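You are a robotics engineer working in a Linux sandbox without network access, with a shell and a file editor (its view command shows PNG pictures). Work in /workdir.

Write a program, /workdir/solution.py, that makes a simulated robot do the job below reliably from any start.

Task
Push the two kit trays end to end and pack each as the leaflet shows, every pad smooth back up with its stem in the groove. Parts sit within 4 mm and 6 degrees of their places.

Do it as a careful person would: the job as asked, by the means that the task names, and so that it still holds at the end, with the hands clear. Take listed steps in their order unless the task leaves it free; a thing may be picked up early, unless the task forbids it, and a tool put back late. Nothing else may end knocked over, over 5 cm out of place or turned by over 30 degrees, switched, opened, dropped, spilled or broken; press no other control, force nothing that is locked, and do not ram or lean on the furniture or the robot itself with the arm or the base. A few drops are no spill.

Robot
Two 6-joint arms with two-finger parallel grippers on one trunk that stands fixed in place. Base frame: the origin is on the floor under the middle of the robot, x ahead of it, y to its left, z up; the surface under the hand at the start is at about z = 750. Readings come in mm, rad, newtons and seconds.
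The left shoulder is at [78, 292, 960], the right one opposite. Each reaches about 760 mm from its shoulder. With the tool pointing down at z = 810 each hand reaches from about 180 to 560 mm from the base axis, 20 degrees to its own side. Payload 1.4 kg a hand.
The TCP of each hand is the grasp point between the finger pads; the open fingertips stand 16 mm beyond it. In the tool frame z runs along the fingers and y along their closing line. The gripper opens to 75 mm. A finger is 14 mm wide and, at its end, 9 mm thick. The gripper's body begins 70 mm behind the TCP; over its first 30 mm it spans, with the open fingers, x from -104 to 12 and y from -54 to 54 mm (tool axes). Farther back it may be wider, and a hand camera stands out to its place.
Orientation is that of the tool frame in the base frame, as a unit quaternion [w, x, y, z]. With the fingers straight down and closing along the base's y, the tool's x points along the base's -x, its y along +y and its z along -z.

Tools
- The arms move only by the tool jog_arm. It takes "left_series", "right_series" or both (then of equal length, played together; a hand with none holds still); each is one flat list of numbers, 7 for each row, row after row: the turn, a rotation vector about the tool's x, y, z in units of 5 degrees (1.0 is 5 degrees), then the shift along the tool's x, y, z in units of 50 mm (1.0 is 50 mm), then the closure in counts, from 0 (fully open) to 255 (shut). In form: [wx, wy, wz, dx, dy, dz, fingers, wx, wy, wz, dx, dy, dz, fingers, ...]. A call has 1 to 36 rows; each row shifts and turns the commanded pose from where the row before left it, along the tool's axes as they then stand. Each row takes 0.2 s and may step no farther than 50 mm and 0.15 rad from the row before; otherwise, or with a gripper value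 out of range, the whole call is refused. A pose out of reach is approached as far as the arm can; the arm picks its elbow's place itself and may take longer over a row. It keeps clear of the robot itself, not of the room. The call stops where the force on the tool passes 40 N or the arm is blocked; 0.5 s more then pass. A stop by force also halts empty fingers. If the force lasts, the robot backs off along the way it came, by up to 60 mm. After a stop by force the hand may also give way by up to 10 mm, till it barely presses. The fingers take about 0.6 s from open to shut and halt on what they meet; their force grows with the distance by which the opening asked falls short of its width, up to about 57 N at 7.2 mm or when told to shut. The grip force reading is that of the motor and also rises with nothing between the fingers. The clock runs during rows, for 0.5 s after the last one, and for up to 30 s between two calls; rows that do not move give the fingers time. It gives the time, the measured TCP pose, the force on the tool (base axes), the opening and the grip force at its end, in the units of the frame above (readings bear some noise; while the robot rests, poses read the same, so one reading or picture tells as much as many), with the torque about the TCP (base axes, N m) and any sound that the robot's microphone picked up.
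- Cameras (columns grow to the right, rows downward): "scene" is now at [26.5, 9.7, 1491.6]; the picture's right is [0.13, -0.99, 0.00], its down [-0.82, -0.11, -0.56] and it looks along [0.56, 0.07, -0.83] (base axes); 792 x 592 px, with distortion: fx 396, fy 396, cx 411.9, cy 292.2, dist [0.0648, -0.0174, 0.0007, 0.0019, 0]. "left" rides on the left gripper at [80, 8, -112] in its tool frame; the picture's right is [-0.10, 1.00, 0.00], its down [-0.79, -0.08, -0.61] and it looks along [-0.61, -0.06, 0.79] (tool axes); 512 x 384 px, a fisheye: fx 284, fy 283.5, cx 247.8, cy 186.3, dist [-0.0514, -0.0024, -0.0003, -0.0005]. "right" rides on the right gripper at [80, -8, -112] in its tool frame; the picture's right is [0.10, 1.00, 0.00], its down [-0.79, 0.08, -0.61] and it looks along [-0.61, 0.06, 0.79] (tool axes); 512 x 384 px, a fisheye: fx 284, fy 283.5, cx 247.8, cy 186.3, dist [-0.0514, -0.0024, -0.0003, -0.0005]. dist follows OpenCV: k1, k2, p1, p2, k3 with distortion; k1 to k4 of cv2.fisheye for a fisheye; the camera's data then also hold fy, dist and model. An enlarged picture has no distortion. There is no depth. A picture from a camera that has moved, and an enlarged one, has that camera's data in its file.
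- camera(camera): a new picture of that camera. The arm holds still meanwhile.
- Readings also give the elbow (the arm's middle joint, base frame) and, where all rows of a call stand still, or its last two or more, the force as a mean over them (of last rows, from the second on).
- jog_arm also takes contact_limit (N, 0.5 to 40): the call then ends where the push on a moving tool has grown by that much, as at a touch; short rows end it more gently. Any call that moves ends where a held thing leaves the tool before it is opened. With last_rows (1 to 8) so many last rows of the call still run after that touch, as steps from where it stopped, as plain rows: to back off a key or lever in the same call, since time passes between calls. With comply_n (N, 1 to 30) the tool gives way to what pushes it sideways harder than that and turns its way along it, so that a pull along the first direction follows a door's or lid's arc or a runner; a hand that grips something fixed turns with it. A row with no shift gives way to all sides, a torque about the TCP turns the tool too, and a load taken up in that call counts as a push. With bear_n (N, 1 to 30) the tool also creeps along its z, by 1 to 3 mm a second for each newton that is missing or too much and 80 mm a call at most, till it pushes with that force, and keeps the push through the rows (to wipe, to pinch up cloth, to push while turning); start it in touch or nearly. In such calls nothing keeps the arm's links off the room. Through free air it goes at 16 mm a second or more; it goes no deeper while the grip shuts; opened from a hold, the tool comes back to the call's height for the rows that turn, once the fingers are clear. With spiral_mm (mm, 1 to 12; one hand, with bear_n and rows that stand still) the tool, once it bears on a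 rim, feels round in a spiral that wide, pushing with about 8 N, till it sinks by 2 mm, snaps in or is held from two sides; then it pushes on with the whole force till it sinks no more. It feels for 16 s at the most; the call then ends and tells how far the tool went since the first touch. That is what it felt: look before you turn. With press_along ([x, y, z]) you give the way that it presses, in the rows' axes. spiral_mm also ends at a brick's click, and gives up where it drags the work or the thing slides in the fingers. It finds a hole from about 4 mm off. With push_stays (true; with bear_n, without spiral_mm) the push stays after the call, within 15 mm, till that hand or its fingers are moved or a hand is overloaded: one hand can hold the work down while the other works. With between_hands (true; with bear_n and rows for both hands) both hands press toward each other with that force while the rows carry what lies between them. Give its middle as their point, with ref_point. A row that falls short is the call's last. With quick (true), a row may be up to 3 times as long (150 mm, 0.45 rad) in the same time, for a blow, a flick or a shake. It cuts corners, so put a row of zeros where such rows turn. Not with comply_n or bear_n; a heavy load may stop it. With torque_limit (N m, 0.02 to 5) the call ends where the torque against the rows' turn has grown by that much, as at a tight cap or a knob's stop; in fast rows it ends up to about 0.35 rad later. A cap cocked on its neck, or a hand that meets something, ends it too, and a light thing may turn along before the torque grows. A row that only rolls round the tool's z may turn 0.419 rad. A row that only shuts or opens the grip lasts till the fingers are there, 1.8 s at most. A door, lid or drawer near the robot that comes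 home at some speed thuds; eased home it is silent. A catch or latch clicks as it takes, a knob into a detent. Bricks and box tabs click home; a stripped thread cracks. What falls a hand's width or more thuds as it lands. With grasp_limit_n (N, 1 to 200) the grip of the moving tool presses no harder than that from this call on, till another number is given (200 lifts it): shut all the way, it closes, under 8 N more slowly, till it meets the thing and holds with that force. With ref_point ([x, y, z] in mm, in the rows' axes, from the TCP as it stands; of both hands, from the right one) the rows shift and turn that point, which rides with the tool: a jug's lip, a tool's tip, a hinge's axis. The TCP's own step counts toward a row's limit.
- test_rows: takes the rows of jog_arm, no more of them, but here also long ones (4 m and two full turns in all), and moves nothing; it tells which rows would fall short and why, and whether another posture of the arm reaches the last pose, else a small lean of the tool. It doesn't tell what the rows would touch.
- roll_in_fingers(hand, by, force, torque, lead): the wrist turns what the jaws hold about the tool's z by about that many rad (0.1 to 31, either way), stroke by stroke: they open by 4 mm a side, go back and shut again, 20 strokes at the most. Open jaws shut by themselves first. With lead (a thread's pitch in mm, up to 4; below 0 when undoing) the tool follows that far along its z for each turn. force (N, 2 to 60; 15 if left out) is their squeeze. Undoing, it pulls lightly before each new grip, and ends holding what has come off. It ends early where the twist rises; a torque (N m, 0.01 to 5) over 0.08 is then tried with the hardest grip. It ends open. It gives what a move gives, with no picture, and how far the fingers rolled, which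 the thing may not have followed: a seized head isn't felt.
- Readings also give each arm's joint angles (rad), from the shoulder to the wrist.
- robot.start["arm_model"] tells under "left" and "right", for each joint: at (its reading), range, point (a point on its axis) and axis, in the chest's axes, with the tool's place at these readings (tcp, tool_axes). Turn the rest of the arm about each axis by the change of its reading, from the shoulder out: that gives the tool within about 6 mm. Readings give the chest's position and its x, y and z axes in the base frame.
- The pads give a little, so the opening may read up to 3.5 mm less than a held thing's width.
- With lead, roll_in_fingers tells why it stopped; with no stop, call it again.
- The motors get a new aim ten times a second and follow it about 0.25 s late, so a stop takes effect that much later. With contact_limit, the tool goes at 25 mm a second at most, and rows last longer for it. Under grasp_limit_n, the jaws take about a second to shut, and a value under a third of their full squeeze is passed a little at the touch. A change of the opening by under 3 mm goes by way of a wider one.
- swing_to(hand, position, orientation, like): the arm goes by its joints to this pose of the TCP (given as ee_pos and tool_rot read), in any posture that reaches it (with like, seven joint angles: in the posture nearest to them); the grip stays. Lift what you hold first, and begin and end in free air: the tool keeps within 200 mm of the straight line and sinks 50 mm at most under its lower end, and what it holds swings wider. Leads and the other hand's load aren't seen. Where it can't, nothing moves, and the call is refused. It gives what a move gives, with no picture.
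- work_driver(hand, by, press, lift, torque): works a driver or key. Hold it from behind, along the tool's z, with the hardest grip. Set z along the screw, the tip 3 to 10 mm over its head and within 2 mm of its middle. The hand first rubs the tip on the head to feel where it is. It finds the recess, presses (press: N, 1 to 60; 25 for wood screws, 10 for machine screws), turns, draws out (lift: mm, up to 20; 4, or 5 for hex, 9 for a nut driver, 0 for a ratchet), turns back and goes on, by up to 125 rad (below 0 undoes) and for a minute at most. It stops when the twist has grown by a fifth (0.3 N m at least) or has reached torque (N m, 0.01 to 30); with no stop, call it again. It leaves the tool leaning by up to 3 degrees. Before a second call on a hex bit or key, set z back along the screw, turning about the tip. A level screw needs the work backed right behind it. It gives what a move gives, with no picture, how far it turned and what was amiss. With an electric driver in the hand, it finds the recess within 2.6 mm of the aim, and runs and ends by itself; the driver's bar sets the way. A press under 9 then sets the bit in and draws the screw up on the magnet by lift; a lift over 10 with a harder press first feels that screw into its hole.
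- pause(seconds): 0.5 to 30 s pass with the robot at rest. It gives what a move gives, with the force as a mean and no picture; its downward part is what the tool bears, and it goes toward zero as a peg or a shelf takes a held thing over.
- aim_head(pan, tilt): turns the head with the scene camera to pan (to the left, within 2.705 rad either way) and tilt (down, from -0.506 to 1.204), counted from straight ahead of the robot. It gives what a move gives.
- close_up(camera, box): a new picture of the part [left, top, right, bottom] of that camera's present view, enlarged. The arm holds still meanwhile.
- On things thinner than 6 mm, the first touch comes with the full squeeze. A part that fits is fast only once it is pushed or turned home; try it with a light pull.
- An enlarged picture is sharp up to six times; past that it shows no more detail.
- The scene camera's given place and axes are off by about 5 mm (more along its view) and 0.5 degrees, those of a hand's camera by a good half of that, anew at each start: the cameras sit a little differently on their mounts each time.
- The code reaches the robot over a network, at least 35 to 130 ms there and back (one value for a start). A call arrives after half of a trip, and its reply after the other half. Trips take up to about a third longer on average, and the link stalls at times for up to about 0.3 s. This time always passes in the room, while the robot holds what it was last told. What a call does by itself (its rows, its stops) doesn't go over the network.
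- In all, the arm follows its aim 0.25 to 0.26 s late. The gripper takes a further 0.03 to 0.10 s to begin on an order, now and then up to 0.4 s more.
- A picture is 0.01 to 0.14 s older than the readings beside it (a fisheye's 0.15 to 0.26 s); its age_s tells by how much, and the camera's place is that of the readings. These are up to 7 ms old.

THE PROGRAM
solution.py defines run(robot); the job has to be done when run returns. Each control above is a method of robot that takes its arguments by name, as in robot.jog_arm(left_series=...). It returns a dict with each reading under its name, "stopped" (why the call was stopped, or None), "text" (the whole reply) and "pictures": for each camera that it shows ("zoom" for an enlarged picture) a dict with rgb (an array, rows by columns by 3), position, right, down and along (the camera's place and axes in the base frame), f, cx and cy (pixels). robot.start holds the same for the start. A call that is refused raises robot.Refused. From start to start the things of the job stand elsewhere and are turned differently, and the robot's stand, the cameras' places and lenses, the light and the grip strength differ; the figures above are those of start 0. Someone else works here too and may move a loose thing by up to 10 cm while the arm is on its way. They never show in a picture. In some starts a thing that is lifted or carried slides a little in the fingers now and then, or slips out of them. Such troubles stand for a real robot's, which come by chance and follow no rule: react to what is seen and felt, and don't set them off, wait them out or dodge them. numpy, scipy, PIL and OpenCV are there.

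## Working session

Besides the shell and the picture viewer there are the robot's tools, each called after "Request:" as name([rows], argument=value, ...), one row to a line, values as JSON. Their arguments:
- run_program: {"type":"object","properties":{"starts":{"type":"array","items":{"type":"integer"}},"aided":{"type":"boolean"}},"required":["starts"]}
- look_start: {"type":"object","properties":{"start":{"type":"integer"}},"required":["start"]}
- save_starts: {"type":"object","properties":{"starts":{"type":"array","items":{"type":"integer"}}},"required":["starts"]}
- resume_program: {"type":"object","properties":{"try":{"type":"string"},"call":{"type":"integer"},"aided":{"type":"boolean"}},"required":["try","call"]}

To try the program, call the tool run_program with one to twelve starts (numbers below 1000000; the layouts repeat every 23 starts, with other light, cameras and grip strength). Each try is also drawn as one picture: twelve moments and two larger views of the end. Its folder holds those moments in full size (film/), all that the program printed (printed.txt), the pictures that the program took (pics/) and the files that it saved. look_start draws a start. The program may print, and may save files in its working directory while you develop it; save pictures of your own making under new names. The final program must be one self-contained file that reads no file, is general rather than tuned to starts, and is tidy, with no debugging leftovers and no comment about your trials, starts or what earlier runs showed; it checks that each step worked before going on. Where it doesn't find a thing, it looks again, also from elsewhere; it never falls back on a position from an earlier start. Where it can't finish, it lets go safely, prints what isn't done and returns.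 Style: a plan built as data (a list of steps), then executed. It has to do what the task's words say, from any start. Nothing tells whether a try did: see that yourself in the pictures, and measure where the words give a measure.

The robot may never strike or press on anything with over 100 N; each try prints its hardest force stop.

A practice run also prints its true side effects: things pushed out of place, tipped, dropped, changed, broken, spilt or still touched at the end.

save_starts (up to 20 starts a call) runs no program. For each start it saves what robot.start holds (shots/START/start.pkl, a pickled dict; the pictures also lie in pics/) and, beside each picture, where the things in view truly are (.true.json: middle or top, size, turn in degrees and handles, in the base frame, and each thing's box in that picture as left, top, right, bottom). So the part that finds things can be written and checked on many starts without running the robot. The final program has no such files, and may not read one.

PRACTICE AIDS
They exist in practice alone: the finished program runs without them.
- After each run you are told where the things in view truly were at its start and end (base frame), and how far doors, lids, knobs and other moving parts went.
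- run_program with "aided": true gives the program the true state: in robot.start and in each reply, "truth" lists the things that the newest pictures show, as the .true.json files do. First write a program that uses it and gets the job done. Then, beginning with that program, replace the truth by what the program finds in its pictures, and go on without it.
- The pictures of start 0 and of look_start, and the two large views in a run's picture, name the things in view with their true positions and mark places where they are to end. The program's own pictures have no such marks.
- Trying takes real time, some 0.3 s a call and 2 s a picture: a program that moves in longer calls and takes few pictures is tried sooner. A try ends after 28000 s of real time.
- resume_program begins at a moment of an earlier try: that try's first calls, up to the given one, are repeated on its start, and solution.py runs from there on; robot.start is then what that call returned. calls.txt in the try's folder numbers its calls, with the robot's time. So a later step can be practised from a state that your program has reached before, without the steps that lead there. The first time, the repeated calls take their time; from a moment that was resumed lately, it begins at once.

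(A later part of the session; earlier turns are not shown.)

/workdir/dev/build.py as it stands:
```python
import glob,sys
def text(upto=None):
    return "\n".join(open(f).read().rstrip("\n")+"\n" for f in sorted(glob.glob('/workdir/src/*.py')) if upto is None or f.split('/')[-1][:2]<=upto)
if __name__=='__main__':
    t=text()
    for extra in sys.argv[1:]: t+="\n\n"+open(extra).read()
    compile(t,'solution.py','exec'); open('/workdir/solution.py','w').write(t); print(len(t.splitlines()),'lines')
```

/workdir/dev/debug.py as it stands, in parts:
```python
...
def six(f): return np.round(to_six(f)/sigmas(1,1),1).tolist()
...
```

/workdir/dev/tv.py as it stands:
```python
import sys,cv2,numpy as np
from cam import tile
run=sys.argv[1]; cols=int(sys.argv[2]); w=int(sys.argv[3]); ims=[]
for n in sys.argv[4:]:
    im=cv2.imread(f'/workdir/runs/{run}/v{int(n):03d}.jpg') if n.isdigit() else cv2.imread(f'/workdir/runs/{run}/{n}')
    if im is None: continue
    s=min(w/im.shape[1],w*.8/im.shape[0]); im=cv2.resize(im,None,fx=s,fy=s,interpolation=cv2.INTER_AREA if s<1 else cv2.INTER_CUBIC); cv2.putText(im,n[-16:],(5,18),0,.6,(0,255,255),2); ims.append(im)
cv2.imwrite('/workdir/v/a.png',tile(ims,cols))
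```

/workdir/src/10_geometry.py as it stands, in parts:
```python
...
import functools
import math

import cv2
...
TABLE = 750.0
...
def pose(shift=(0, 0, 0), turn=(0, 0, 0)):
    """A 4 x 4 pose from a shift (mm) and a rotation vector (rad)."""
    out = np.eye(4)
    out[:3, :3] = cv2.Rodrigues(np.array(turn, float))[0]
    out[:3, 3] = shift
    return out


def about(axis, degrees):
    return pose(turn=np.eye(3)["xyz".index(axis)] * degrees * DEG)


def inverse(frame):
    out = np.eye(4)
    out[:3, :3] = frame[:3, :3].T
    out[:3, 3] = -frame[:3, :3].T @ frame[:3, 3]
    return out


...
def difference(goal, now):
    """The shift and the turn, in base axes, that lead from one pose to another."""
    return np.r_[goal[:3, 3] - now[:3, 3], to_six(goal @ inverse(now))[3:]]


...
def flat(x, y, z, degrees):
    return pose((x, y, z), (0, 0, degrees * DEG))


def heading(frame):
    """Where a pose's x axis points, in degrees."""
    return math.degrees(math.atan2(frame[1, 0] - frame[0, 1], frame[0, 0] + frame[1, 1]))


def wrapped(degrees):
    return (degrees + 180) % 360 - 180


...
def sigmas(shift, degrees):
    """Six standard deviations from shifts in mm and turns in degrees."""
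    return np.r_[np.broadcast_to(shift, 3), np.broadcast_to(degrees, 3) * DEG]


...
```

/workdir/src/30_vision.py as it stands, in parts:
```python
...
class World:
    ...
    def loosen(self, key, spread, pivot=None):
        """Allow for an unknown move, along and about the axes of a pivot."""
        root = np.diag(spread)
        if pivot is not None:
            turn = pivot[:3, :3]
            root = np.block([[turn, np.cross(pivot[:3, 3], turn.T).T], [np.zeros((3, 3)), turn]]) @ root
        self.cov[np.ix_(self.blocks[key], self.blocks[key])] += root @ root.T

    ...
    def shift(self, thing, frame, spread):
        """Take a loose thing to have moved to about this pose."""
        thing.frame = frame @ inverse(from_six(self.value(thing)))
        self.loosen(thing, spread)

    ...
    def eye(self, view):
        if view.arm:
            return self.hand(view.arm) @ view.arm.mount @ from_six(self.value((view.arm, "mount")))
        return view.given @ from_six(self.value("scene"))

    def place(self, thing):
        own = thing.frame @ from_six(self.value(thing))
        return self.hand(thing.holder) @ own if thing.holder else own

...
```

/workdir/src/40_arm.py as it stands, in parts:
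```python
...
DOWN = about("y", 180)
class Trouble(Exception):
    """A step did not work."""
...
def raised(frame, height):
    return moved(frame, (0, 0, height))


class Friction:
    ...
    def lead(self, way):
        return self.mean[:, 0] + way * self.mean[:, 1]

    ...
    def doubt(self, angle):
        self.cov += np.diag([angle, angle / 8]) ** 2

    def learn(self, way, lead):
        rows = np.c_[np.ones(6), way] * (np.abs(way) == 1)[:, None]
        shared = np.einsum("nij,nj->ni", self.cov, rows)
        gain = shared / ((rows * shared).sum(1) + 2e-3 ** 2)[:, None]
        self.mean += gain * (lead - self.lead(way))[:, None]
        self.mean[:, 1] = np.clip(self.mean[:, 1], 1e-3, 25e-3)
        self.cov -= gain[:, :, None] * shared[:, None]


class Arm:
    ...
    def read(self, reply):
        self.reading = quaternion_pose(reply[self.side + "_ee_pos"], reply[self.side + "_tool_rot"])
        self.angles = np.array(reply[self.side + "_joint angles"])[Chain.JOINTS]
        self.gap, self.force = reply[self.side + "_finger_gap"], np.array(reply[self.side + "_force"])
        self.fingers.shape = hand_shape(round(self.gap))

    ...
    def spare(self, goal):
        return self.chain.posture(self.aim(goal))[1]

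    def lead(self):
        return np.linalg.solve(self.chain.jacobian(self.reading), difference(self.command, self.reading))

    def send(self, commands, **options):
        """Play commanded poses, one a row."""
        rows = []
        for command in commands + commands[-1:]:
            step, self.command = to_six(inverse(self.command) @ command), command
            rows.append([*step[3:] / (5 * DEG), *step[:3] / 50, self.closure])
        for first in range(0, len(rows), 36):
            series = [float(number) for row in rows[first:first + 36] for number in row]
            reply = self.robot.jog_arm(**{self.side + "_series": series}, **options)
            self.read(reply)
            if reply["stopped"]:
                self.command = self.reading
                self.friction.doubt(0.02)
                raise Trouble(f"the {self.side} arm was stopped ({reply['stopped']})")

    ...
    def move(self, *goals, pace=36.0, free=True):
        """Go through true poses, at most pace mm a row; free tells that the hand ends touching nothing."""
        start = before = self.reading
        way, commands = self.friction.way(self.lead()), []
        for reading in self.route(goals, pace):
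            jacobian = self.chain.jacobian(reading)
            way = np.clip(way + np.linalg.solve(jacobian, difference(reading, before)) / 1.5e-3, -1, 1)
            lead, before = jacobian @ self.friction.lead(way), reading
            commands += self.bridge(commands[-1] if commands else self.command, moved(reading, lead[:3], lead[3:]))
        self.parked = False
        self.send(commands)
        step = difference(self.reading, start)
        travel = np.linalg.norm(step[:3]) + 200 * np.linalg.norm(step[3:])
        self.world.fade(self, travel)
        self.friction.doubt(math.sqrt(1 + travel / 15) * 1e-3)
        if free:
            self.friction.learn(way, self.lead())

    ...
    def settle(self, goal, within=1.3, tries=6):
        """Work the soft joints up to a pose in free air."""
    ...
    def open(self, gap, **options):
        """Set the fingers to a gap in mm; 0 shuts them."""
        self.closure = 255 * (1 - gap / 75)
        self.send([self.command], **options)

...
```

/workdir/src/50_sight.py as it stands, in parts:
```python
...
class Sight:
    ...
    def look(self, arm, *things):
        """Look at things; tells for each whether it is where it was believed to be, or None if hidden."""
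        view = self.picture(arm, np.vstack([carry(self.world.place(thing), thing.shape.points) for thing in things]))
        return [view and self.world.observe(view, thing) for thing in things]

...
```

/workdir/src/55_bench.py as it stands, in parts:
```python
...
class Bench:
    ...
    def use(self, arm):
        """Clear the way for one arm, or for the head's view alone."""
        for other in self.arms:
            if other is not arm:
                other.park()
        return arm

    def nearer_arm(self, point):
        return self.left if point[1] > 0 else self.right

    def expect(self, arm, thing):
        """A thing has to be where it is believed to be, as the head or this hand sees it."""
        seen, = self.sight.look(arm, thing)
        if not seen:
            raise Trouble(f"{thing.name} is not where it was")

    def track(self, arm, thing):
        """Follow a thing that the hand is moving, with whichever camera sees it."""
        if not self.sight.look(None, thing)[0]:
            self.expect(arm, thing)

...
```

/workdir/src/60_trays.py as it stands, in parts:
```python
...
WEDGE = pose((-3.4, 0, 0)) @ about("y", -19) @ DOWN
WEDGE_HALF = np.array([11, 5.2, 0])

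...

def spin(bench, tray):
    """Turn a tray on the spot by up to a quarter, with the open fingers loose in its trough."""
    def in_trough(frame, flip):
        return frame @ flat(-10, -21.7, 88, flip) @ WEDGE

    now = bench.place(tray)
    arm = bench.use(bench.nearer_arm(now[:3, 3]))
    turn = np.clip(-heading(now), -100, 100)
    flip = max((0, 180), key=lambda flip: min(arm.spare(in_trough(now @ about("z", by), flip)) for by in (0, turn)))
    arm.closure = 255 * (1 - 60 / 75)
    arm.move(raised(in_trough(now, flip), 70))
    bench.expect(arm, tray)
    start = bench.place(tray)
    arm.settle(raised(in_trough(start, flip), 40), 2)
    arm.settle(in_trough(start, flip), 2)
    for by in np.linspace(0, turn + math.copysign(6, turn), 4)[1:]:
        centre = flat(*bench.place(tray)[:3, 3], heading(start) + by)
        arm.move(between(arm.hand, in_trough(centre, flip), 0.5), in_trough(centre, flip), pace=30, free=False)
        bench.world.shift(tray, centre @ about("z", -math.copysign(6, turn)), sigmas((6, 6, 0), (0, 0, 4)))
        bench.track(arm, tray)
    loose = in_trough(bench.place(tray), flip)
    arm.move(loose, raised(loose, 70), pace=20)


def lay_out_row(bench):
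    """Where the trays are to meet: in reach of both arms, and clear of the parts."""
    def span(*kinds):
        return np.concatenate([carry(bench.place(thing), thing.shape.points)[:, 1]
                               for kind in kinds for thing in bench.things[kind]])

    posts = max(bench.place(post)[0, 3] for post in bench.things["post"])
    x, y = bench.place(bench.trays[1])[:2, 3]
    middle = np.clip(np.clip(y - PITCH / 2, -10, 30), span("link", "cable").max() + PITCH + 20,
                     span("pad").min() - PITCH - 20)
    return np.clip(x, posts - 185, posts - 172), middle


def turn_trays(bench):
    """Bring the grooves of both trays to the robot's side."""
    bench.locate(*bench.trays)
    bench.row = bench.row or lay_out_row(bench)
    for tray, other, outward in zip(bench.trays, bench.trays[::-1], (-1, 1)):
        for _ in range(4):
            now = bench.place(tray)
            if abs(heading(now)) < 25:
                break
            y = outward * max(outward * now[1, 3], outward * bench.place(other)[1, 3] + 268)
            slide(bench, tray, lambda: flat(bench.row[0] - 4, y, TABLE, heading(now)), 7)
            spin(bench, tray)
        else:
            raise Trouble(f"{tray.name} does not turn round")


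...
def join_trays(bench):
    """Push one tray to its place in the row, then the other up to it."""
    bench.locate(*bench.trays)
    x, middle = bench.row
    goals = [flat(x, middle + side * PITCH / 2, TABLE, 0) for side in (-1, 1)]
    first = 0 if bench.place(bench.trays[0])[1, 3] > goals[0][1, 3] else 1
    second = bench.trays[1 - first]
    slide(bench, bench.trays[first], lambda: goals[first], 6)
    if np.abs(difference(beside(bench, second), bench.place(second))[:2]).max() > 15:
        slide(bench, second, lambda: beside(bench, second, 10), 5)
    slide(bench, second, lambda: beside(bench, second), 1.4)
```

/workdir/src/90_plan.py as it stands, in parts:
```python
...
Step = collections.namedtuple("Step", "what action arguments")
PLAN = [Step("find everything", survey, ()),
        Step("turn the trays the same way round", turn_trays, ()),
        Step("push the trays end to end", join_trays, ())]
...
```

```bash
cd /workdir; grep -v admit runs/015_start14/printed.txt | cut -c1-200 | head -70; tail -8 runs/015_start14/calls.txt | cut -c1-300
```

```text
== 0 find everything call 0 t 0 real 0
  v19 r right hand: True 0.92 L156 d=[1.0, -1.0, -0.7, 0.2, 0.0, -0.1]
  v19 r tray 2: True 1.00 L628 d=[-5.8, 1.0, 2.1, -0.7, 0.0, 3.3]
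  v19 r tray 1: True 0.97 L520 d=[0.8, -0.2, 2.1, -0.3, 0.2, 0.1]
  v20 r right hand: True 0.88 L186 d=[-0.0, -0.1, -0.2, 0.1, 0.0, -0.0]
  v20 r tray 2: True 1.00 L568 d=[-0.5, 1.0, 0.1, 0.2, -0.0, 0.0]
  v20 r tray 1: None 0.96 L96 d=[-0.0, -0.1, 0.2, -0.0, 0.0, 0.0]
  v21 r right hand: True 0.96 L220 d=[0.0, 0.0, -0.1, 0.0, 0.0, 0.0]
  v21 r tray 2: True 0.85 L752 d=[0.8, 2.5, 6.5, 0.3, -0.4, -0.6]
  v21 r tray 1: True 0.78/0.94 L576 d=[-1.3, 0.2, -0.3, 0.1, -0.3, -0.1]
  v22 l left hand: True 0.94 L170 d=[1.2, -0.9, 0.6, 0.1, 0.0, -0.1]
  v22 l tray 1: True 1.00 L628 d=[16.8, -9.7, -2.0, -0.9, -3.4, 3.0]
  v22 l tray 2: True 0.88 L600 d=[1.6, 0.1, -2.7, 0.6, 0.0, 0.3]
  v23 l left hand: True 0.99 L156 d=[0.0, -0.0, -0.1, 0.0, -0.0, -0.0]
  v23 l tray 1: True 1.00 L600 d=[-0.8, -1.1, 0.8, -0.0, 0.1, -0.2]
  v23 l tray 2: None 0.95 L88 d=[0.3, -0.1, 0.3, -0.0, 0.0, 0.0]
  v24 l left hand: True 0.97 L214 d=[0.0, -0.0, -0.1, 0.0, -0.0, -0.0]
  v24 l tray 1: True 0.93 L752 d=[-0.7, -1.8, -6.2, -0.0, -0.1, -0.2]
  v24 l tray 2: True 0.79/0.94 L512 d=[2.0, -0.4, -0.7, 0.2, 0.5, 0.3]
== 1 turn the trays the same way round call 35 t 60 real 85
  v25 s tray 2: True 0.81 L752 d=[0.1, 0.0, -0.1, -0.0, -0.1, 0.0]
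  v25 s tray 1: True 0.89 L352 d=[-0.0, -0.0, -0.0, -0.0, -0.0, 0.0]
  v26 s tray 2: True 0.81 L752 d=[0.1, -0.0, -0.1, -0.0, -0.0, 0.0]
  v26 s tray 1: True 0.90 L352 d=[-0.0, -0.0, -0.0, -0.0, -0.0, 0.0]
 push tray 1 at [-73.5   0. ] way [1 0] need 14.2 from [410.0, 151.4, 750.0, 0.4, -0.1, 179.2]
  v27 l tray 1: True 1.00 L360 d=[-0.3, -1.8, 0.7, -0.0, 0.1, 0.1]
  settle l x2 [0.6, -1.2, 0.3, -0.1, 0.0, -0.2]
  settle l x1 [-0.7, 0.8, -1.5, 0.1, 0.4, 0.1]
  v28 s tray 1: True 0.73/0.94 L736 d=[1.9, -0.3, 0.2, -0.0, 0.1, 0.6]
    hand in thing [-86.3, -0.2, 99.2, 0.7, 0.1, 179.8] F [ 4.9 -1.6 -0.1]
  v29 s tray 1: True 0.83 L736 d=[1.5, -0.1, 0.1, -0.0, 0.0, 0.1]
    hand in thing [-86.0, -0.1, 99.2, 0.6, -0.4, 179.6] F [ 4.8 -0.9 -0.6]
  v30 s tray 1: True 0.77/0.94 L736 d=[0.5, -0.0, 0.0, -0.0, 0.1, 0.0]
    hand in thing [-86.4, -0.5, 99.2, 0.5, 0.0, 179.5] F [1.4 0.7 0.4]
  v31 s tray 1: True 0.86 L752 d=[0.2, -0.0, -0.0, -0.0, 0.0, 0.0]
    hand in thing [-87.0, 0.2, 99.9, 0.7, -0.2, 179.5] F [-1.2  0.9 -0.6]
  v32 s tray 1: True 0.88 L752 d=[-0.0, -0.0, -0.0, -0.0, 0.0, -0.0]
    hand in thing [-87.5, 0.4, 100.6, 0.7, -0.2, 179.5] F [-0.4 -0.5 -0.9]
  v33 s tray 1: True 0.89 L752 d=[-0.0, 0.0, -0.0, -0.0, 0.0, -0.0]
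    hand in thing [-86.6, 0.3, 100.3, 0.5, -0.2, 179.5] F [ 2.   0.1 -0.1]
  v34 s tray 1: True 0.89 L752 d=[-0.0, -0.0, -0.0, -0.0, 0.0, -0.0]
    hand in thing [-86.8, 1.0, 101.2, 0.3, -0.5, 179.5] F [ 1.2 -1.4 -1.4]
  v35 s tray 1: True 0.88 L736 d=[1.5, -0.0, -0.0, -0.0, 0.0, -0.1]
    hand in thing [-86.7, -0.3, 98.6, -0.0, -0.2, 179.5] F [ 4.1 -1.3 -0.4]
  -> left -0.3 at [395.8, 152.0, 750.2, 0.2, -0.1, 179.9]
  v36 s tray 2: True 0.80/0.82 L752 d=[0.0, -0.0, -0.0, -0.0, -0.0, 0.0]
  v36 s tray 1: True 0.78/0.87 L752 d=[-0.1, -0.1, -0.0, -0.0, -0.1, 0.0]
  v37 l tray 1: True 0.99 L516 d=[0.1, 0.8, -0.2, 0.1, 0.0, -0.2]
  settle l x1 [-0.7, 0.3, 1.2, 0.1, 0.4, 0.1]
  settle l x6 [2.6, -0.9, 4.7, -0.1, -0.9, 0.1]
  v38 s tray 1: True 0.94 L556 d=[-12.4, -2.2, 0.0, 0.0, -0.0, -0.2]
    hand in thing [-8.2, -23.8, 91.4, 2.6, 2.2, 175.6] F [-3.8  1.1  5.5]
  v39 s tray 1: True 0.48/0.72 L548 d=[4.7, -4.8, -0.3, -0.1, -0.0, 2.6]
    hand in thing [-10.6, -22.9, 96.7, -2.5, 1.4, 175.2] F [-5.4  3.5  8. ]
  STOPPED stopped in row 9 (left hand): the force on the tool passed its limit at 40 N (the readings are from after the stop); the commanded pose is now the measured one
turn the trays the same way round: the left arm was stopped (stopped in row 9 (left hand): the force on the tool passed its limit at 40 N (the readings are from after the stop); the commanded pose is 
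  v40 s tray 2: True 0.81 L752 d=[0.0, -0.0, -0.0, -0.0, -0.0, 0.0]
  v40 s tray 1: False 0.07/0.09 L752 d=[2.6, 0.6, -0.3, -0.3, 1.2, 0.3]
  v43 s tray 2: True 0.85 L752 d=[0.0, -0.0, -0.0, -0.0, -0.0, 0.0]
  v43 s tray 1: True 0.98 L752 d=[0.0, 0.1, 0.1, 0.1, -0.0, 0.0]
 push tray 1 at [  0 107] way [0 1] need 11.8 from [408.0, 161.8, 750.2, 0.2, 0.2, 103.5]
  v44 l tray 1: True 0.99 L424 d=[-1.9, 0.7, 0.7, -0.1, 0.3, -0.3]
  settle l x2 [-0.6, -1.3, -0.4, -0.1, 0.1, -0.2]
  settle l x1 [0.6, 1.0, -1.3, 0.3, -0.1, 0.1]
  v45 s tray 1: True 0.77/0.79 L348 d=[-0.2, 5.7, 0.0, -0.1, 0.0, 0.6]
    hand in thing [1.2, 96.1, 102.1, 0.1, 1.5, 179.8] F [ 4.1 -1.6 -0.2]
  -> left -0.8 at [396.0, 158.7, 750.3, 0.1, 0.2, 104.2]
  v46 s tray 2: True 0.84 L752 d=[0.0, -0.0, -0.0, -0.0, -0.0, 0.0]
  v46 s tray 1: True 0.55/0.83 L344 d=[0.0, -0.5, -0.0, 0.0, -0.0, 0.0]
  v47 l tray 1: True 0.99 L536 d=[1.4, 1.1, 0.3, 0.1, -0.4, -0.0]
111 166.5 s jog_arm
112 166.6 s close_up
113 167.1 s close_up
114 168.4 s jog_arm
115 168.5 s camera
116 169.8 s jog_arm
117 173.3 s jog_arm
118 175.9 s jog_arm
```

View /workdir/runs/015_start14/film.png

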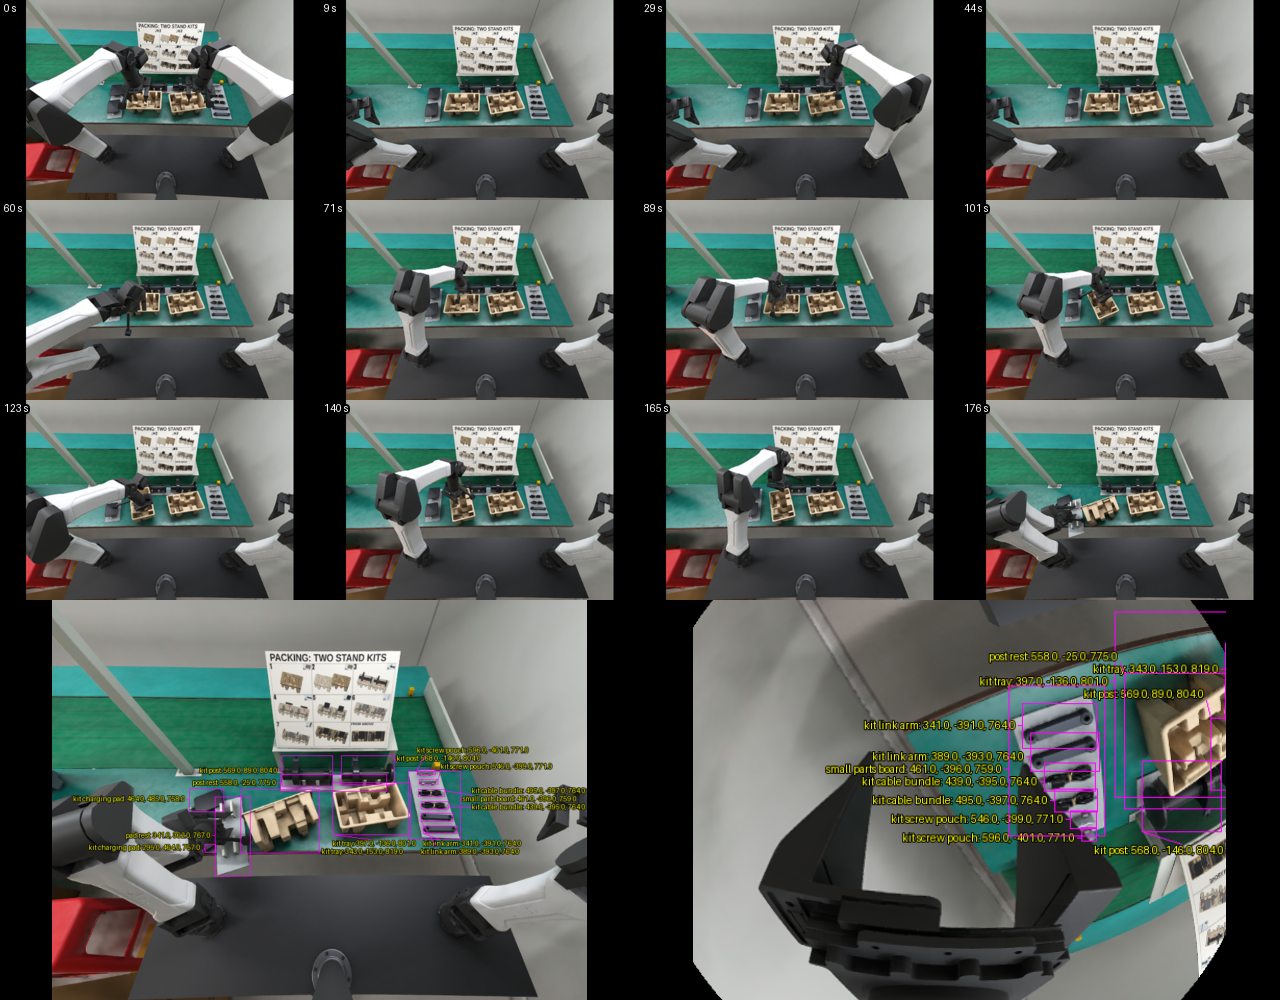

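```bash
cd /workdir; grep -v admit runs/015_start14/printed.txt | cut -c1-170 | sed -n 70,92p; ls runs/015_start14 runs/015_start14/film | tr '\n' ' ' | cut -c1-1500
```

```text
  v47 l tray 1: True 0.99 L536 d=[1.4, 1.1, 0.3, 0.1, -0.4, -0.0]
  settle l x6 [-6.4, 18.4, 8.5, -2.4, 1.8, -11.0]
turn the trays the same way round: the left hand did not get to its place
  v48 s tray 2: True 0.84 L752 d=[0.0, -0.0, -0.0, -0.0, -0.0, 0.0]
  v48 s tray 1: True 0.99 L684 d=[0.1, -0.0, 0.1, 0.0, -0.0, 0.0]
  v49 s tray 2: True 0.84 L752 d=[0.0, -0.0, -0.0, -0.0, -0.0, 0.0]
  v49 s tray 1: True 0.99 L684 d=[0.0, 0.0, 0.0, 0.0, -0.0, 0.0]
  v50 l tray 1: True 1.00 L508 d=[-0.3, -0.6, -0.0, -0.1, -0.1, -0.1]
  settle l x6 [53.7, -11.2, 53.7, -2.9, -3.2, -16.0]
turn the trays the same way round: the left hand did not get to its place
  v51 s tray 2: True 0.85 L752 d=[0.0, -0.0, -0.0, -0.0, -0.0, 0.0]
  v51 s tray 1: True 0.99 L616 d=[0.0, 0.0, 0.0, 0.0, -0.0, 0.0]
  v52 s tray 2: True 0.85 L752 d=[0.0, -0.0, -0.0, -0.0, -0.0, 0.0]
  v52 s tray 1: True 0.98 L616 d=[-0.0, 0.0, 0.0, 0.0, 0.0, 0.0]
  v53 l tray 1: True 0.88 L512 d=[-1.8, -1.1, 0.7, -0.1, -0.1, 0.0]
  STOPPED stopped in row 15 (left hand): the force on the tool passed its limit at 44 N (the readings are from after the stop); the commanded pose is now the measured one
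  settle l x2 [105.8, 334.5, -94.5, -21.1, -25.3, -24.1]
turn the trays the same way round: the left arm was stopped (stopped in row 15 (left hand): the force on the tool passed its limit at 44 N (the readings are from after th
  STOPPED stopped in row 8 (left hand): the arm was blocked (hand on something outside); the commanded pose is now the measured one
Traceback (most recent call last):
  File "solution.py", line 1138, in perform
    step.action(bench, *step.arguments)
    ~~~~~~~~~~~^^^^^^^^^^^^^^^^^^^^^^^^
runs/015_start14: calls.txt film film.png pics printed.txt solution.py state_0_0.pkl state_1_35.pkl v019.jpg v020.jpg v021.jpg v022.jpg v023.jpg v024.jpg v025.jpg v026.jpg v027.jpg v028.jpg v029.jpg v030.jpg v031.jpg v032.jpg v033.jpg v034.jpg v035.jpg v036.jpg v037.jpg v038.jpg v039.jpg v040.jpg v043.jpg v044.jpg v045.jpg v046.jpg v047.jpg v048.jpg v049.jpg v050.jpg v051.jpg v052.jpg v053.jpg  runs/015_start14/film: 00_0s.png 01_9s.png 02_29s.png 03_44s.png 04_60s.png 05_71s.png 06_89s.png 07_101s.png 08_123s.png 09_140s.png 10_165s.png 11_176s.png 
```

```bash
cd /workdir/dev; python tv.py 015_start14 3 520 37 38 39 47 48 49 50 51 52; ls ../runs/015_start14/pics | tail -5
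```

```text
134_zoom.png
135_zoom.json
135_zoom.png
137_left.json
137_left.png
```

View /workdir/v/a.png

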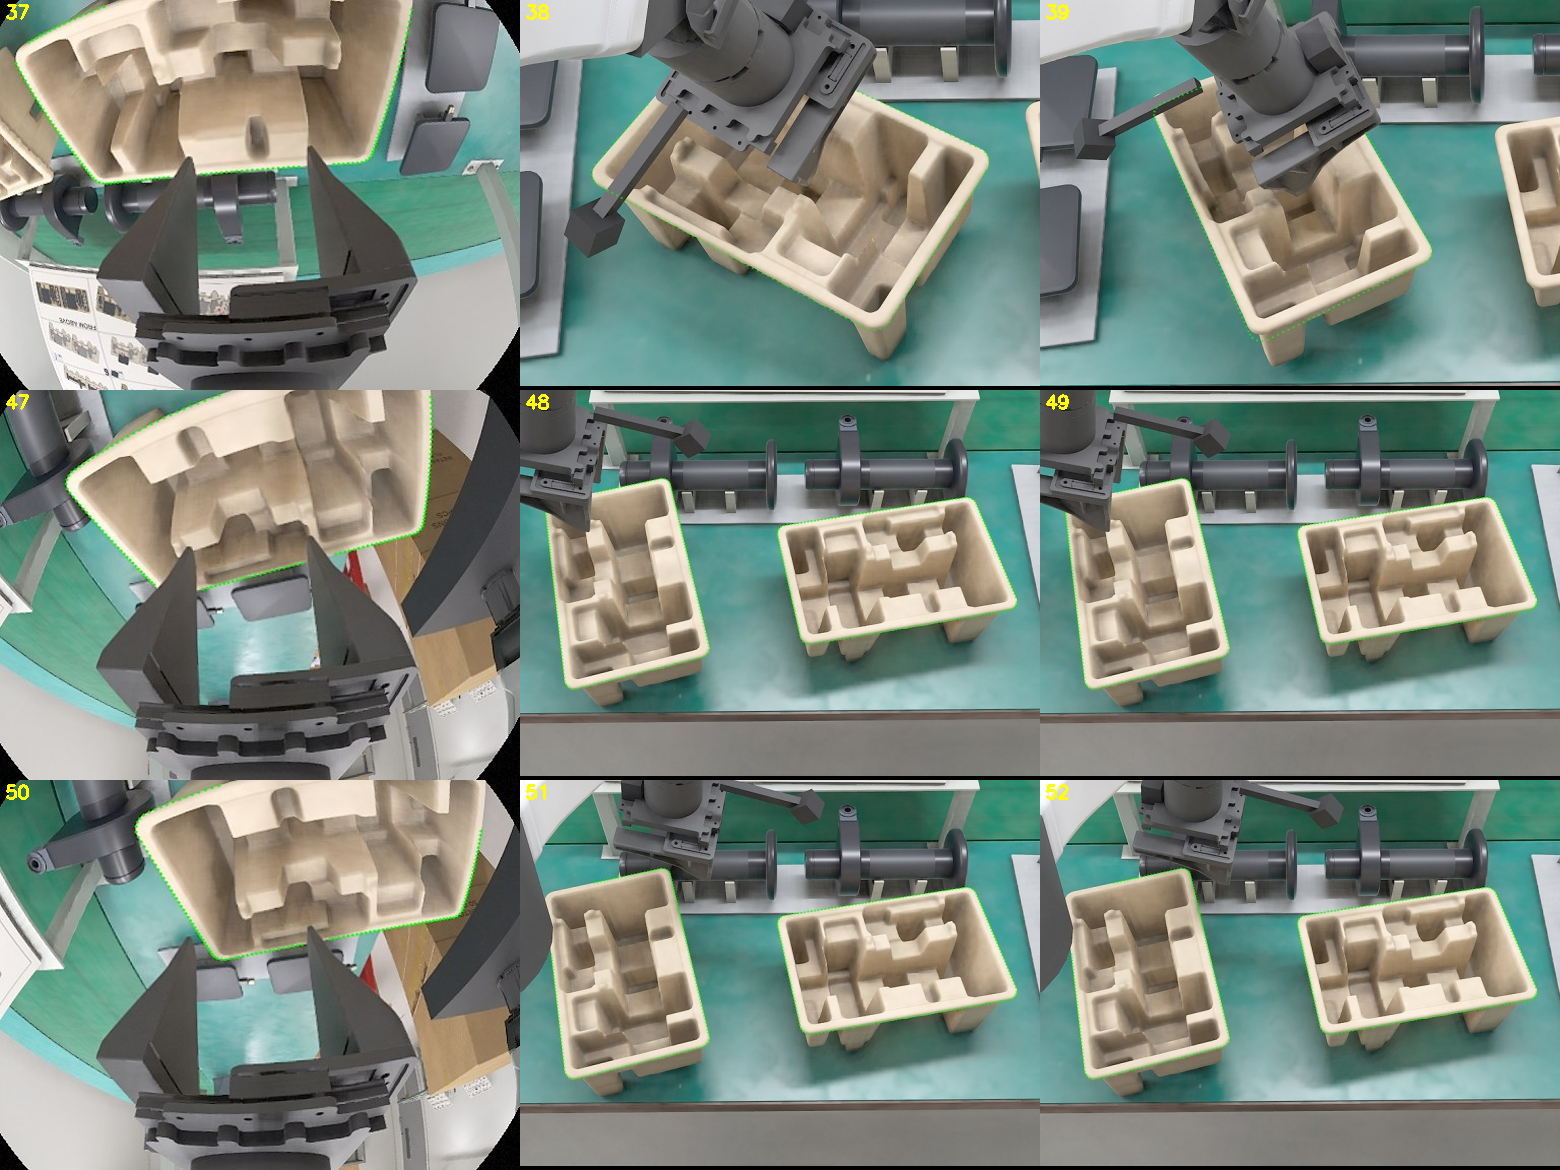

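```bash
cd /workdir; python - <<'EOF'
p='src/40_arm.py'; s=open(p).read()
s=s.replace('''        self.mean += gain * (lead - self.lead(way))[:, None]
        self.mean[:, 1] = np.clip(self.mean[:, 1], 1e-3, 25e-3)
''','''        self.mean += gain * np.clip(lead - self.lead(way), -0.015, 0.015)[:, None]
        self.mean = np.clip(self.mean, (-0.035, 0.001), (0.035, 0.02))
''')
s=s.replace('''        start = before = self.reading
        way,''','''        if min(map(self.spare, goals)) < 0:
            raise Trouble(f"the {self.side} arm can't reach there")
        start = before = self.reading
        way,''')
s=s.replace('''                self.friction.doubt(0.02)
''','')
open(p,'w').write(s)
p='src/60_trays.py'; s=open(p).read()
a=s.index('def spin'); b=s.index('def lay_out_row')
s=s[:a]+'''def spin(bench, tray):
    """Turn a tray on the spot as far as the wrist goes, with the open fingers loose in its trough."""
    def in_trough(turn, flip):
        return start @ about("z", turn) @ flat(-10, -21.7, 96, flip) @ WEDGE

    def within_reach(flip):
        turns = np.linspace(0, -heading(start) - math.copysign(8, heading(start)), 20)
        return list(itertools.takewhile(lambda turn: arm.spare(in_trough(turn, flip)) > 20, turns))

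    start = bench.place(tray)
    arm = bench.use(bench.nearer_arm(start[:3, 3]))
    flip = max((0, 180), key=lambda each: len(within_reach(each)))
    whole = within_reach(flip)[-1]
    arm.closure = 255 * (1 - 58 / 75)
    arm.move(raised(in_trough(0, flip), 65))
    bench.expect(arm, tray)
    start = bench.place(tray)
    arm.settle(raised(in_trough(0, flip), 32), 2)
    arm.move(in_trough(0, flip), pace=15, free=False)
    turns = np.linspace(0, whole, math.ceil(abs(whole) / 35) + 1)
    for last, turn in zip(turns, turns[1:]):
        arm.move(in_trough((last + turn) / 2, flip), in_trough(turn, flip), pace=30, free=False)
        bench.world.shift(tray, start @ about("z", turn - math.copysign(8, whole)), sigmas((6, 6, 0), (0, 0, 4)))
        bench.track(arm, tray)
    loose = in_trough(wrapped(heading(bench.place(tray)) - heading(start)), flip)
    arm.move(loose, raised(loose, 65), pace=20)


'''+s[b:]
s=s.replace("return np.clip(x, posts - 185, posts - 172), middle","return np.clip(x, posts - 190, posts - 174), middle, posts - 190")
s=s.replace("flat(bench.row[0] - 4, y, TABLE, heading(now)), 7)","flat(bench.row[2], y, TABLE, heading(now)), 5)")
s=s.replace("x, middle = bench.row","x, middle, _ = bench.row")
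s=s.replace("WEDGE_HALF = np.array([11, 5.2, 0])","WEDGE_HALF = np.array([13, 10, 0])")
open(p,'w').write(s)
p='src/10_geometry.py'; s=open(p).read()
s=s.replace("import math\n","import itertools\nimport math\n"); open(p,'w').write(s)
EOF
cat > dev/x_probe.py <<'EOF'
def probe(bench):
    a = bench.use(bench.right); t = bench.trays[0]; w = bench.world
    a.closure = 255
    T = bench.place(t)
    # table touches
    x, y = T[0, 3] - 10, T[1, 3] + 170
    for name, rot in (('y0', np.eye(4)), ('y-20', about('y', -20)), ('y-40', about('y', -40)), ('y20', about('y', 15))):
        g = lambda z: flat(x - 60, y - 460 if 0 else y, z, 0) @ rot @ DOWN
        break
    for name, rot in (('y0', np.eye(4)), ('y-20', about('y', -20)), ('y-40', about('y', -40)), ('y+15', about('y', 15)), ('x30', about('x', 30))):
        g = lambda z: T @ pose((-50, 5, z)) @ rot @ DOWN
        a.move(g(170)); bench.sight.look(a, t); T = bench.place(t); a.settle(g(124)); a.move(g(108), pace=5, free=False)
        print('LEDGE', name, six(inverse(T) @ a.hand)[:3], a.force); a.move(g(160))
    for name, way, edge in (('slope', (1, 0, 0), -73.5), ('straight', (-1, 0, 0), 73.5), ('face', (0, 1, 0), -117.5)):
        way = np.array(way, float)
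        for depth in (-10, 0, 12, 24):
            T = bench.place(t)
            out = {'slope': 42 + depth * 1.2, 'straight': 22, 'face': 25}[name]
            p = np.abs(way) * edge + (0, 0, 101 - depth)
            g = lambda d: T @ pose(p - way * d) @ DOWN
            a.move(raised(g(out), 50 + depth)); a.settle(g(out), 2)
            a.move(g({'slope': 10 + depth * .8, 'straight': 1, 'face': 2}[name]), pace=8, free=False)
            w.loosen(t, sigmas((8, 8, 0), (0, 0, 3))); r = bench.sight.look(None, t)
            h = (inverse(bench.place(t)) @ a.hand)[:3, 3]
            print('RIM', name, r, 'tool z at rim top %.1f' % (h[2] - 101.5), 'offset %.1f' % ((p - h) @ way), 'moved %.1f' % (difference(bench.place(t), T)[:3] @ way), a.force)
            a.move(g(out), raised(g(out), 50 + depth))
    a.open(58)
    for tilt in (0, 19):
        T = bench.place(t); g = lambda z: T @ pose((-14 - (19 - tilt) / 3, -21.7, z)) @ about('y', -tilt) @ DOWN
        a.move(g(170)); bench.sight.look(a, t); T = bench.place(t); a.settle(g(125))
        for z in (100, 94, 88, 82, 76):
            a.move(g(z), pace=8, free=False); print('TROUGH', tilt, z, six(inverse(T) @ a.hand)[:3], a.force)
        w.loosen(t, sigmas((4, 4, 0), (0, 0, 3))); bench.sight.look(None, t); print('TROUGH', six(inverse(bench.place(t)) @ a.hand)[:3])
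        a.move(g(160))
PLAN[1:] = [Step('probe', probe, ())]
EOF
python dev/build.py dev/debug.py dev/x_probe.py
```

```text
1288 lines
```

Request:
run_program(starts=[15], aided=true)

```text
start 15: the program ran to its end; ended at 381 s after 231 calls; force stops 0; side effects: none; picture: runs/016_start15/film.png
truly, at the start (base frame, mm): kit post middle [518.0, 149.0, 804.0], turned 0.0 degrees; kit link arm middle [281.0, -416.0, 764.0], turned -81.0 degrees; kit charging pad middle [330.0, 424.0, 788.0], turned -83.0 degrees; kit screw pouch middle [484.0, -392.0, 771.0], turned -83.0 degrees; kit cable bundle middle [378.0, -405.0, 764.0], turned -85.0 degrees; kit tray middle [360.0, -159.0, 801.0], turned -86.0 degrees; kit post middle [518.0, -96.0, 804.0], turned 0.0 degrees; kit link arm middle [328.0, -410.0, 764.0], turned -84.0 degrees; kit charging pad middle [474.0, 436.0, 788.0], turned -88.0 degrees; kit screw pouch middle [534.0, -387.0, 771.0], turned -83.0 degrees; kit cable bundle middle [434.0, -398.0, 764.0], turned -82.0 degrees; kit tray middle [338.0, 180.0, 801.0], turned -90.0 degrees; small parts board middle [400.0, -402.0, 759.0], turned -83.0 degrees; post rest middle [508.0, 25.0, 775.0], turned -90.0 degrees; pad rest middle [402.0, 430.0, 767.0], turned -86.0 degrees; leaflet middle [666.0, 44.0, 1017.0], turned -90.0 degrees
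truly, at the end (base frame, mm): kit post middle [518.0, 149.0, 804.0], turned 0.0 degrees; kit link arm middle [281.0, -416.0, 764.0], turned -81.0 degrees; kit charging pad middle [330.0, 424.0, 788.0], turned -83.0 degrees; kit screw pouch middle [484.0, -392.0, 771.0], turned -83.0 degrees; kit cable bundle middle [378.0, -405.0, 764.0], turned -85.0 degrees; kit tray middle [407.0, -162.0, 801.0], turned -86.0 degrees; kit post middle [516.0, -96.0, 803.0], turned 3.0 degrees; kit link arm middle [328.0, -410.0, 764.0], turned -84.0 degrees; kit charging pad middle [474.0, 436.0, 788.0], turned -88.0 degrees; kit screw pouch middle [534.0, -387.0, 771.0], turned -83.0 degrees; kit cable bundle middle [434.0, -398.0, 764.0], turned -82.0 degrees; kit tray middle [338.0, 180.0, 801.0], turned -90.0 degrees; pad rest middle [402.0, 430.0, 767.0], turned -86.0 degrees; small parts board middle [400.0, -402.0, 759.0], turned -83.0 degrees
r x1 [-0.6, 1.0, 0.3, -0.1, -0.3, 0.2]
  v48 s tray 2: True 0.88 L544 d=[-0.3, 0.3, 0.0, -0.0, -0.0, -0.1]
RIM slope [True] tool z at rim top 8.8 offset 6.7 moved -0.4 [-4.8 -0.7 -0.5]
  settle r x1 [-0.7, 0.6, -0.4, -0.2, 0.3, -0.0]
  v49 s tray 2: True 0.79/0.97 L468 d=[0.3, -0.8, -0.0, -0.0, 0.1, 0.1]
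RIM slope [True] tool z at rim top 1.6 offset 29.8 moved 0.4 [-4.8  1.2  0. ]
  settle r x1 [-0.7, 0.4, 0.1, -0.2, -0.1, 0.1]
  v50 s tray 2: True 0.93 L448 d=[-0.0, -0.3, -0.0, -0.0, 0.0, -0.0]
RIM slope [True] tool z at rim top -11.3 offset 31.8 moved -0.0 [-5.2 -0.7  0.8]
  settle r x1 [-0.9, 0.2, -0.4, -0.2, 0.2, -0.1]
  v51 s tray 2: True 0.84 L412 d=[0.7, -0.4, -0.0, -0.0, 0.0, 0.0]
RIM slope [True] tool z at rim top -21.5 offset 51.9 moved 0.8 [-6.7 -0.9  1.3]
probe: the right arm can't reach there
  v52 r tray 2: True 0.91 L632 d=[-1.1, 0.4, -0.0, -0.0, -0.1, 0.1]
  settle r x3 [0.1, -0.9, -0.1, -0.1, 0.1, -0.1]
LEDGE y0 [-48.9, 6.0, 116.1] [ 2.3 -0.8 11.1]
  v53 r tray 2: True 0.92 L692 d=[-0.1, -0.4, -0.1, -0.0, -0.1, -0.0]
  settle r x1 [-0.6, 0.6, -0.2, -0.3, 0.1, 0.1]
LEDGE y-20 [-49.2, 4.6, 117.4] [-0.7 -0.4  8.5]
  v54 r tray 2: True 0.92 L752 d=[-0.6, -0.1, -0.1, 0.1, 0.0, -0.1]
  settle r x2 [-0.5, -0.3, -1.4, -0.1, 0.2, 0.0]
LEDGE y-40 [-46.4, 6.3, 116.9] [-4.3 -1.7  8.9]
  v55 r tray 2: True 1.00 L596 d=[-2.2, -1.2, 0.4, -0.0, 0.2, -0.1]
  settle r x4 [-0.7, -0.4, 0.6, -0.1, -0.1, 0.1]
LEDGE y+15 [-51.3, 4.8, 117.3] [1.5 0.3 5.5]
  v56 r tray 2: True 0.87 L556 d=[-0.3, -0.7, -0.3, -0.0, 0.0, -0.0]
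  settle r x1 [0.0, -0.4, 1.0, -0.1, -0.4, 0.0]
LEDGE x30 [-50.0, 5.1, 117.6] [-0.8 -2.1  7.6]
  settle r x1 [0.1, 0.8, -0.3, 0.2, -0.2, -0.0]
  v57 s tray 2: True 0.91 L552 d=[-0.6, 0.1, 0.0, -0.0, -0.0, -0.1]
RIM slope [True] tool z at rim top 9.5 offset 5.9 moved -0.6 [-4.6 -0.8 -0.1]
  settle r x1 [0.5, 0.2, -0.1, -0.3, 0.1, 0.1]
  v58 s tray 2: True 0.81 L464 d=[0.2, -0.5, 0.0, -0.0, 0.0, 0.1]
RIM slope [True] tool z at rim top 1.1 offset 29.5 moved 0.2 [-8.8 -1.6 -0.6]
  settle r x1 [-1.0, 0.4, 0.9, 0.0, 0.1, 0.2]
  v59 s tray 2: True 0.91 L448 d=[-0.1, -0.6, -0.0, -0.0, 0.0, 0.1]
RIM slope [True] tool z at rim top -11.5 offset 31.1 moved -0.0 [-5.  -0.7 -0.1]
  settle r x1 [-1.3, -1.0, -0.9, 0.0, 0.1, -0.2]
  v60 s tray 2: True 0.88 L412 d=[0.8, -0.4, -0.0, -0.0, 0.0, -0.1]
RIM slope [True] tool z at rim top -22.6 offset 51.4 moved 0.9 [-5.8  0.4  1.2]
probe: the right arm can't reach there
not done: probe
== end call 231 t 381 real 461
```

```bash
cd /workdir; grep -E "LEDGE|RIM|TROUGH|==|probe|settle" runs/016_start15/printed.txt | cut -c1-150
```

```text
== 0 find everything call 0 t 0 real 0
== 1 probe call 35 t 57 real 87
  settle r x1 [-0.4, 0.4, 1.2, -0.0, 0.0, -0.1]
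LEDGE y0 [-49.6, 4.7, 116.3] [ 0.3 -0.9  4.3]
  settle r x1 [-1.0, -0.3, 0.2, -0.3, -0.1, -0.0]
LEDGE y-20 [-50.0, 4.6, 117.6] [-1.5 -1.1 10.4]
  settle r x1 [-0.5, -0.6, -1.1, -0.3, 0.3, -0.1]
LEDGE y-40 [-42.3, 9.0, 117.1] [-2.2 -0.2  7.2]
  settle r x2 [0.3, -1.2, -0.5, -0.1, 0.2, -0.1]
LEDGE y+15 [-48.8, 5.7, 117.0] [2.  1.  6.7]
  settle r x2 [-0.2, 0.2, -0.5, -0.0, -0.0, -0.0]
LEDGE x30 [-50.3, 5.9, 117.6] [ 0.4 -2.   6.7]
  settle r x1 [1.2, 1.2, -0.3, 0.3, 0.2, -0.4]
RIM slope [True] tool z at rim top 9.2 offset 9.8 moved 6.1 [-3.3 -1.   0.3]
  settle r x1 [-0.5, 1.3, -0.8, 0.2, -0.1, 0.2]
RIM slope [True] tool z at rim top 0.2 offset 35.1 moved 23.9 [-3.6 -2.  -0.9]
  settle r x1 [1.1, 0.8, 0.2, 0.1, 0.0, -0.1]
RIM slope [True] tool z at rim top -11.9 offset 34.9 moved 14.1 [-3.1 -1.  -0.5]
  settle r x1 [-0.2, -0.0, -0.7, 0.1, -0.1, 0.1]
RIM slope [True] tool z at rim top -21.7 offset 53.4 moved 2.4 [-7.1 -0.6  0.9]
probe: the right arm can't reach there
  settle r x1 [1.0, -0.0, -0.7, 0.2, -0.1, -0.2]
LEDGE y0 [-48.5, 5.2, 115.7] [3.4 0.9 8. ]
  settle r x1 [-0.3, 0.6, 0.3, -0.1, 0.2, -0.1]
LEDGE y-20 [-49.1, 5.3, 117.1] [-0.5  0.8  9.1]
  settle r x1 [-0.7, -0.2, 0.0, -0.4, -0.0, -0.1]
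LEDGE y-40 [-45.5, 6.4, 117.3] [-3.4 -0.7  7.3]
  settle r x1 [-0.8, -0.7, -0.9, 0.3, 0.1, -0.2]
LEDGE y+15 [-50.9, 5.4, 116.8] [1.7 0.5 6.8]
  settle r x1 [0.4, -0.1, -0.1, 0.1, -0.2, -0.1]
LEDGE x30 [-50.4, 6.3, 117.5] [ 0.  -0.6  4.7]
  settle r x1 [0.8, 0.6, -0.3, -0.3, -0.1, 0.1]
RIM slope [True] tool z at rim top 10.4 offset 7.2 moved -0.1 [-4.5 -1.3  0. ]
  settle r x1 [-0.3, 0.4, 0.5, 0.0, -0.2, -0.0]
RIM slope [True] tool z at rim top 2.0 offset 30.4 moved 0.3 [-6.9 -0.7  1.1]
  settle r x1 [-1.1, -1.0, -0.0, -0.0, 0.4, -0.1]
RIM slope [True] tool z at rim top -11.1 offset 32.2 moved 0.0 [-5.4 -0.2  0.8]
  settle r x1 [-0.6, 0.4, 0.4, 0.1, -0.0, 0.0]
RIM slope [True] tool z at rim top -21.7 offset 51.9 moved 0.8 [-7.7 -0.2  2.7]
probe: the right arm can't reach there
  settle r x1 [0.3, -0.6, 0.1, -0.4, -0.3, 0.0]
LEDGE y0 [-49.3, 4.2, 115.7] [0.6 0.  6.3]
  settle r x1 [-0.5, 0.4, -0.2, 0.1, -0.0, -0.1]
LEDGE y-20 [-48.6, 5.7, 117.5] [-1.1 -0.8  8.1]
  settle r x3 [0.4, -0.0, 0.5, -0.1, -0.3, -0.2]
LEDGE y-40 [-46.5, 5.9, 117.0] [-4.  -0.4  7.4]
  settle r x2 [-0.2, -0.4, -0.5, -0.0, 0.5, -0.3]
LEDGE y+15 [-49.4, 5.5, 117.1] [2.3 0.8 6.5]
  settle r x1 [-0.2, -0.1, 1.0, 0.0, 0.1, -0.2]
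LEDGE x30 [-50.6, 5.5, 118.0] [-0.8 -1.7  6.8]
  settle r x1 [-0.6, 1.0, 0.3, -0.1, -0.3, 0.2]
RIM slope [True] tool z at rim top 8.8 offset 6.7 moved -0.4 [-4.8 -0.7 -0.5]
  settle r x1 [-0.7, 0.6, -0.4, -0.2, 0.3, -0.0]
RIM slope [True] tool z at rim top 1.6 offset 29.8 moved 0.4 [-4.8  1.2  0. ]
  settle r x1 [-0.7, 0.4, 0.1, -0.2, -0.1, 0.1]
RIM slope [True] tool z at rim top -11.3 offset 31.8 moved -0.0 [-5.2 -0.7  0.8]
  settle r x1 [-0.9, 0.2, -0.4, -0.2, 0.2, -0.1]
RIM slope [True] tool z at rim top -21.5 offset 51.9 moved 0.8 [-6.7 -0.9  1.3]
probe: the right arm can't reach there
  settle r x3 [0.1, -0.9, -0.1, -0.1, 0.1, -0.1]
LEDGE y0 [-48.9, 6.0, 116.1] [ 2.3 -0.8 11.1]
  settle r x1 [-0.6, 0.6, -0.2, -0.3, 0.1, 0.1]
LEDGE y-20 [-49.2, 4.6, 117.4] [-0.7 -0.4  8.5]
  settle r x2 [-0.5, -0.3, -1.4, -0.1, 0.2, 0.0]
LEDGE y-40 [-46.4, 6.3, 116.9] [-4.3 -1.7  8.9]
  settle r x4 [-0.7, -0.4, 0.6, -0.1, -0.1, 0.1]
LEDGE y+15 [-51.3, 4.8, 117.3] [1.5 0.3 5.5]
  settle r x1 [0.0, -0.4, 1.0, -0.1, -0.4, 0.0]
LEDGE x30 [-50.0, 5.1, 117.6] [-0.8 -2.1  7.6]
  settle r x1 [0.1, 0.8, -0.3, 0.2, -0.2, -0.0]
RIM slope [True] tool z at rim top 9.5 offset 5.9 moved -0.6 [-4.6 -0.8 -0.1]
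  settle r x1 [0.5, 0.2, -0.1, -0.3, 0.1, 0.1]
RIM slope [True] tool z at rim top 1.1 offset 29.5 moved 0.2 [-8.8 -1.6 -0.6]
  settle r x1 [-1.0, 0.4, 0.9, 0.0, 0.1, 0.2]
RIM slope [True] tool z at rim top -11.5 offset 31.1 moved -0.0 [-5.  -0.7 -0.1]
  settle r x1 [-1.3, -1.0, -0.9, 0.0, 0.1, -0.2]
RIM slope [True] tool z at rim top -22.6 offset 51.4 moved 0.9 [-5.8  0.4  1.2]
probe: the right arm can't reach there
not done: probe
== end call 231 t 381 real 461
```

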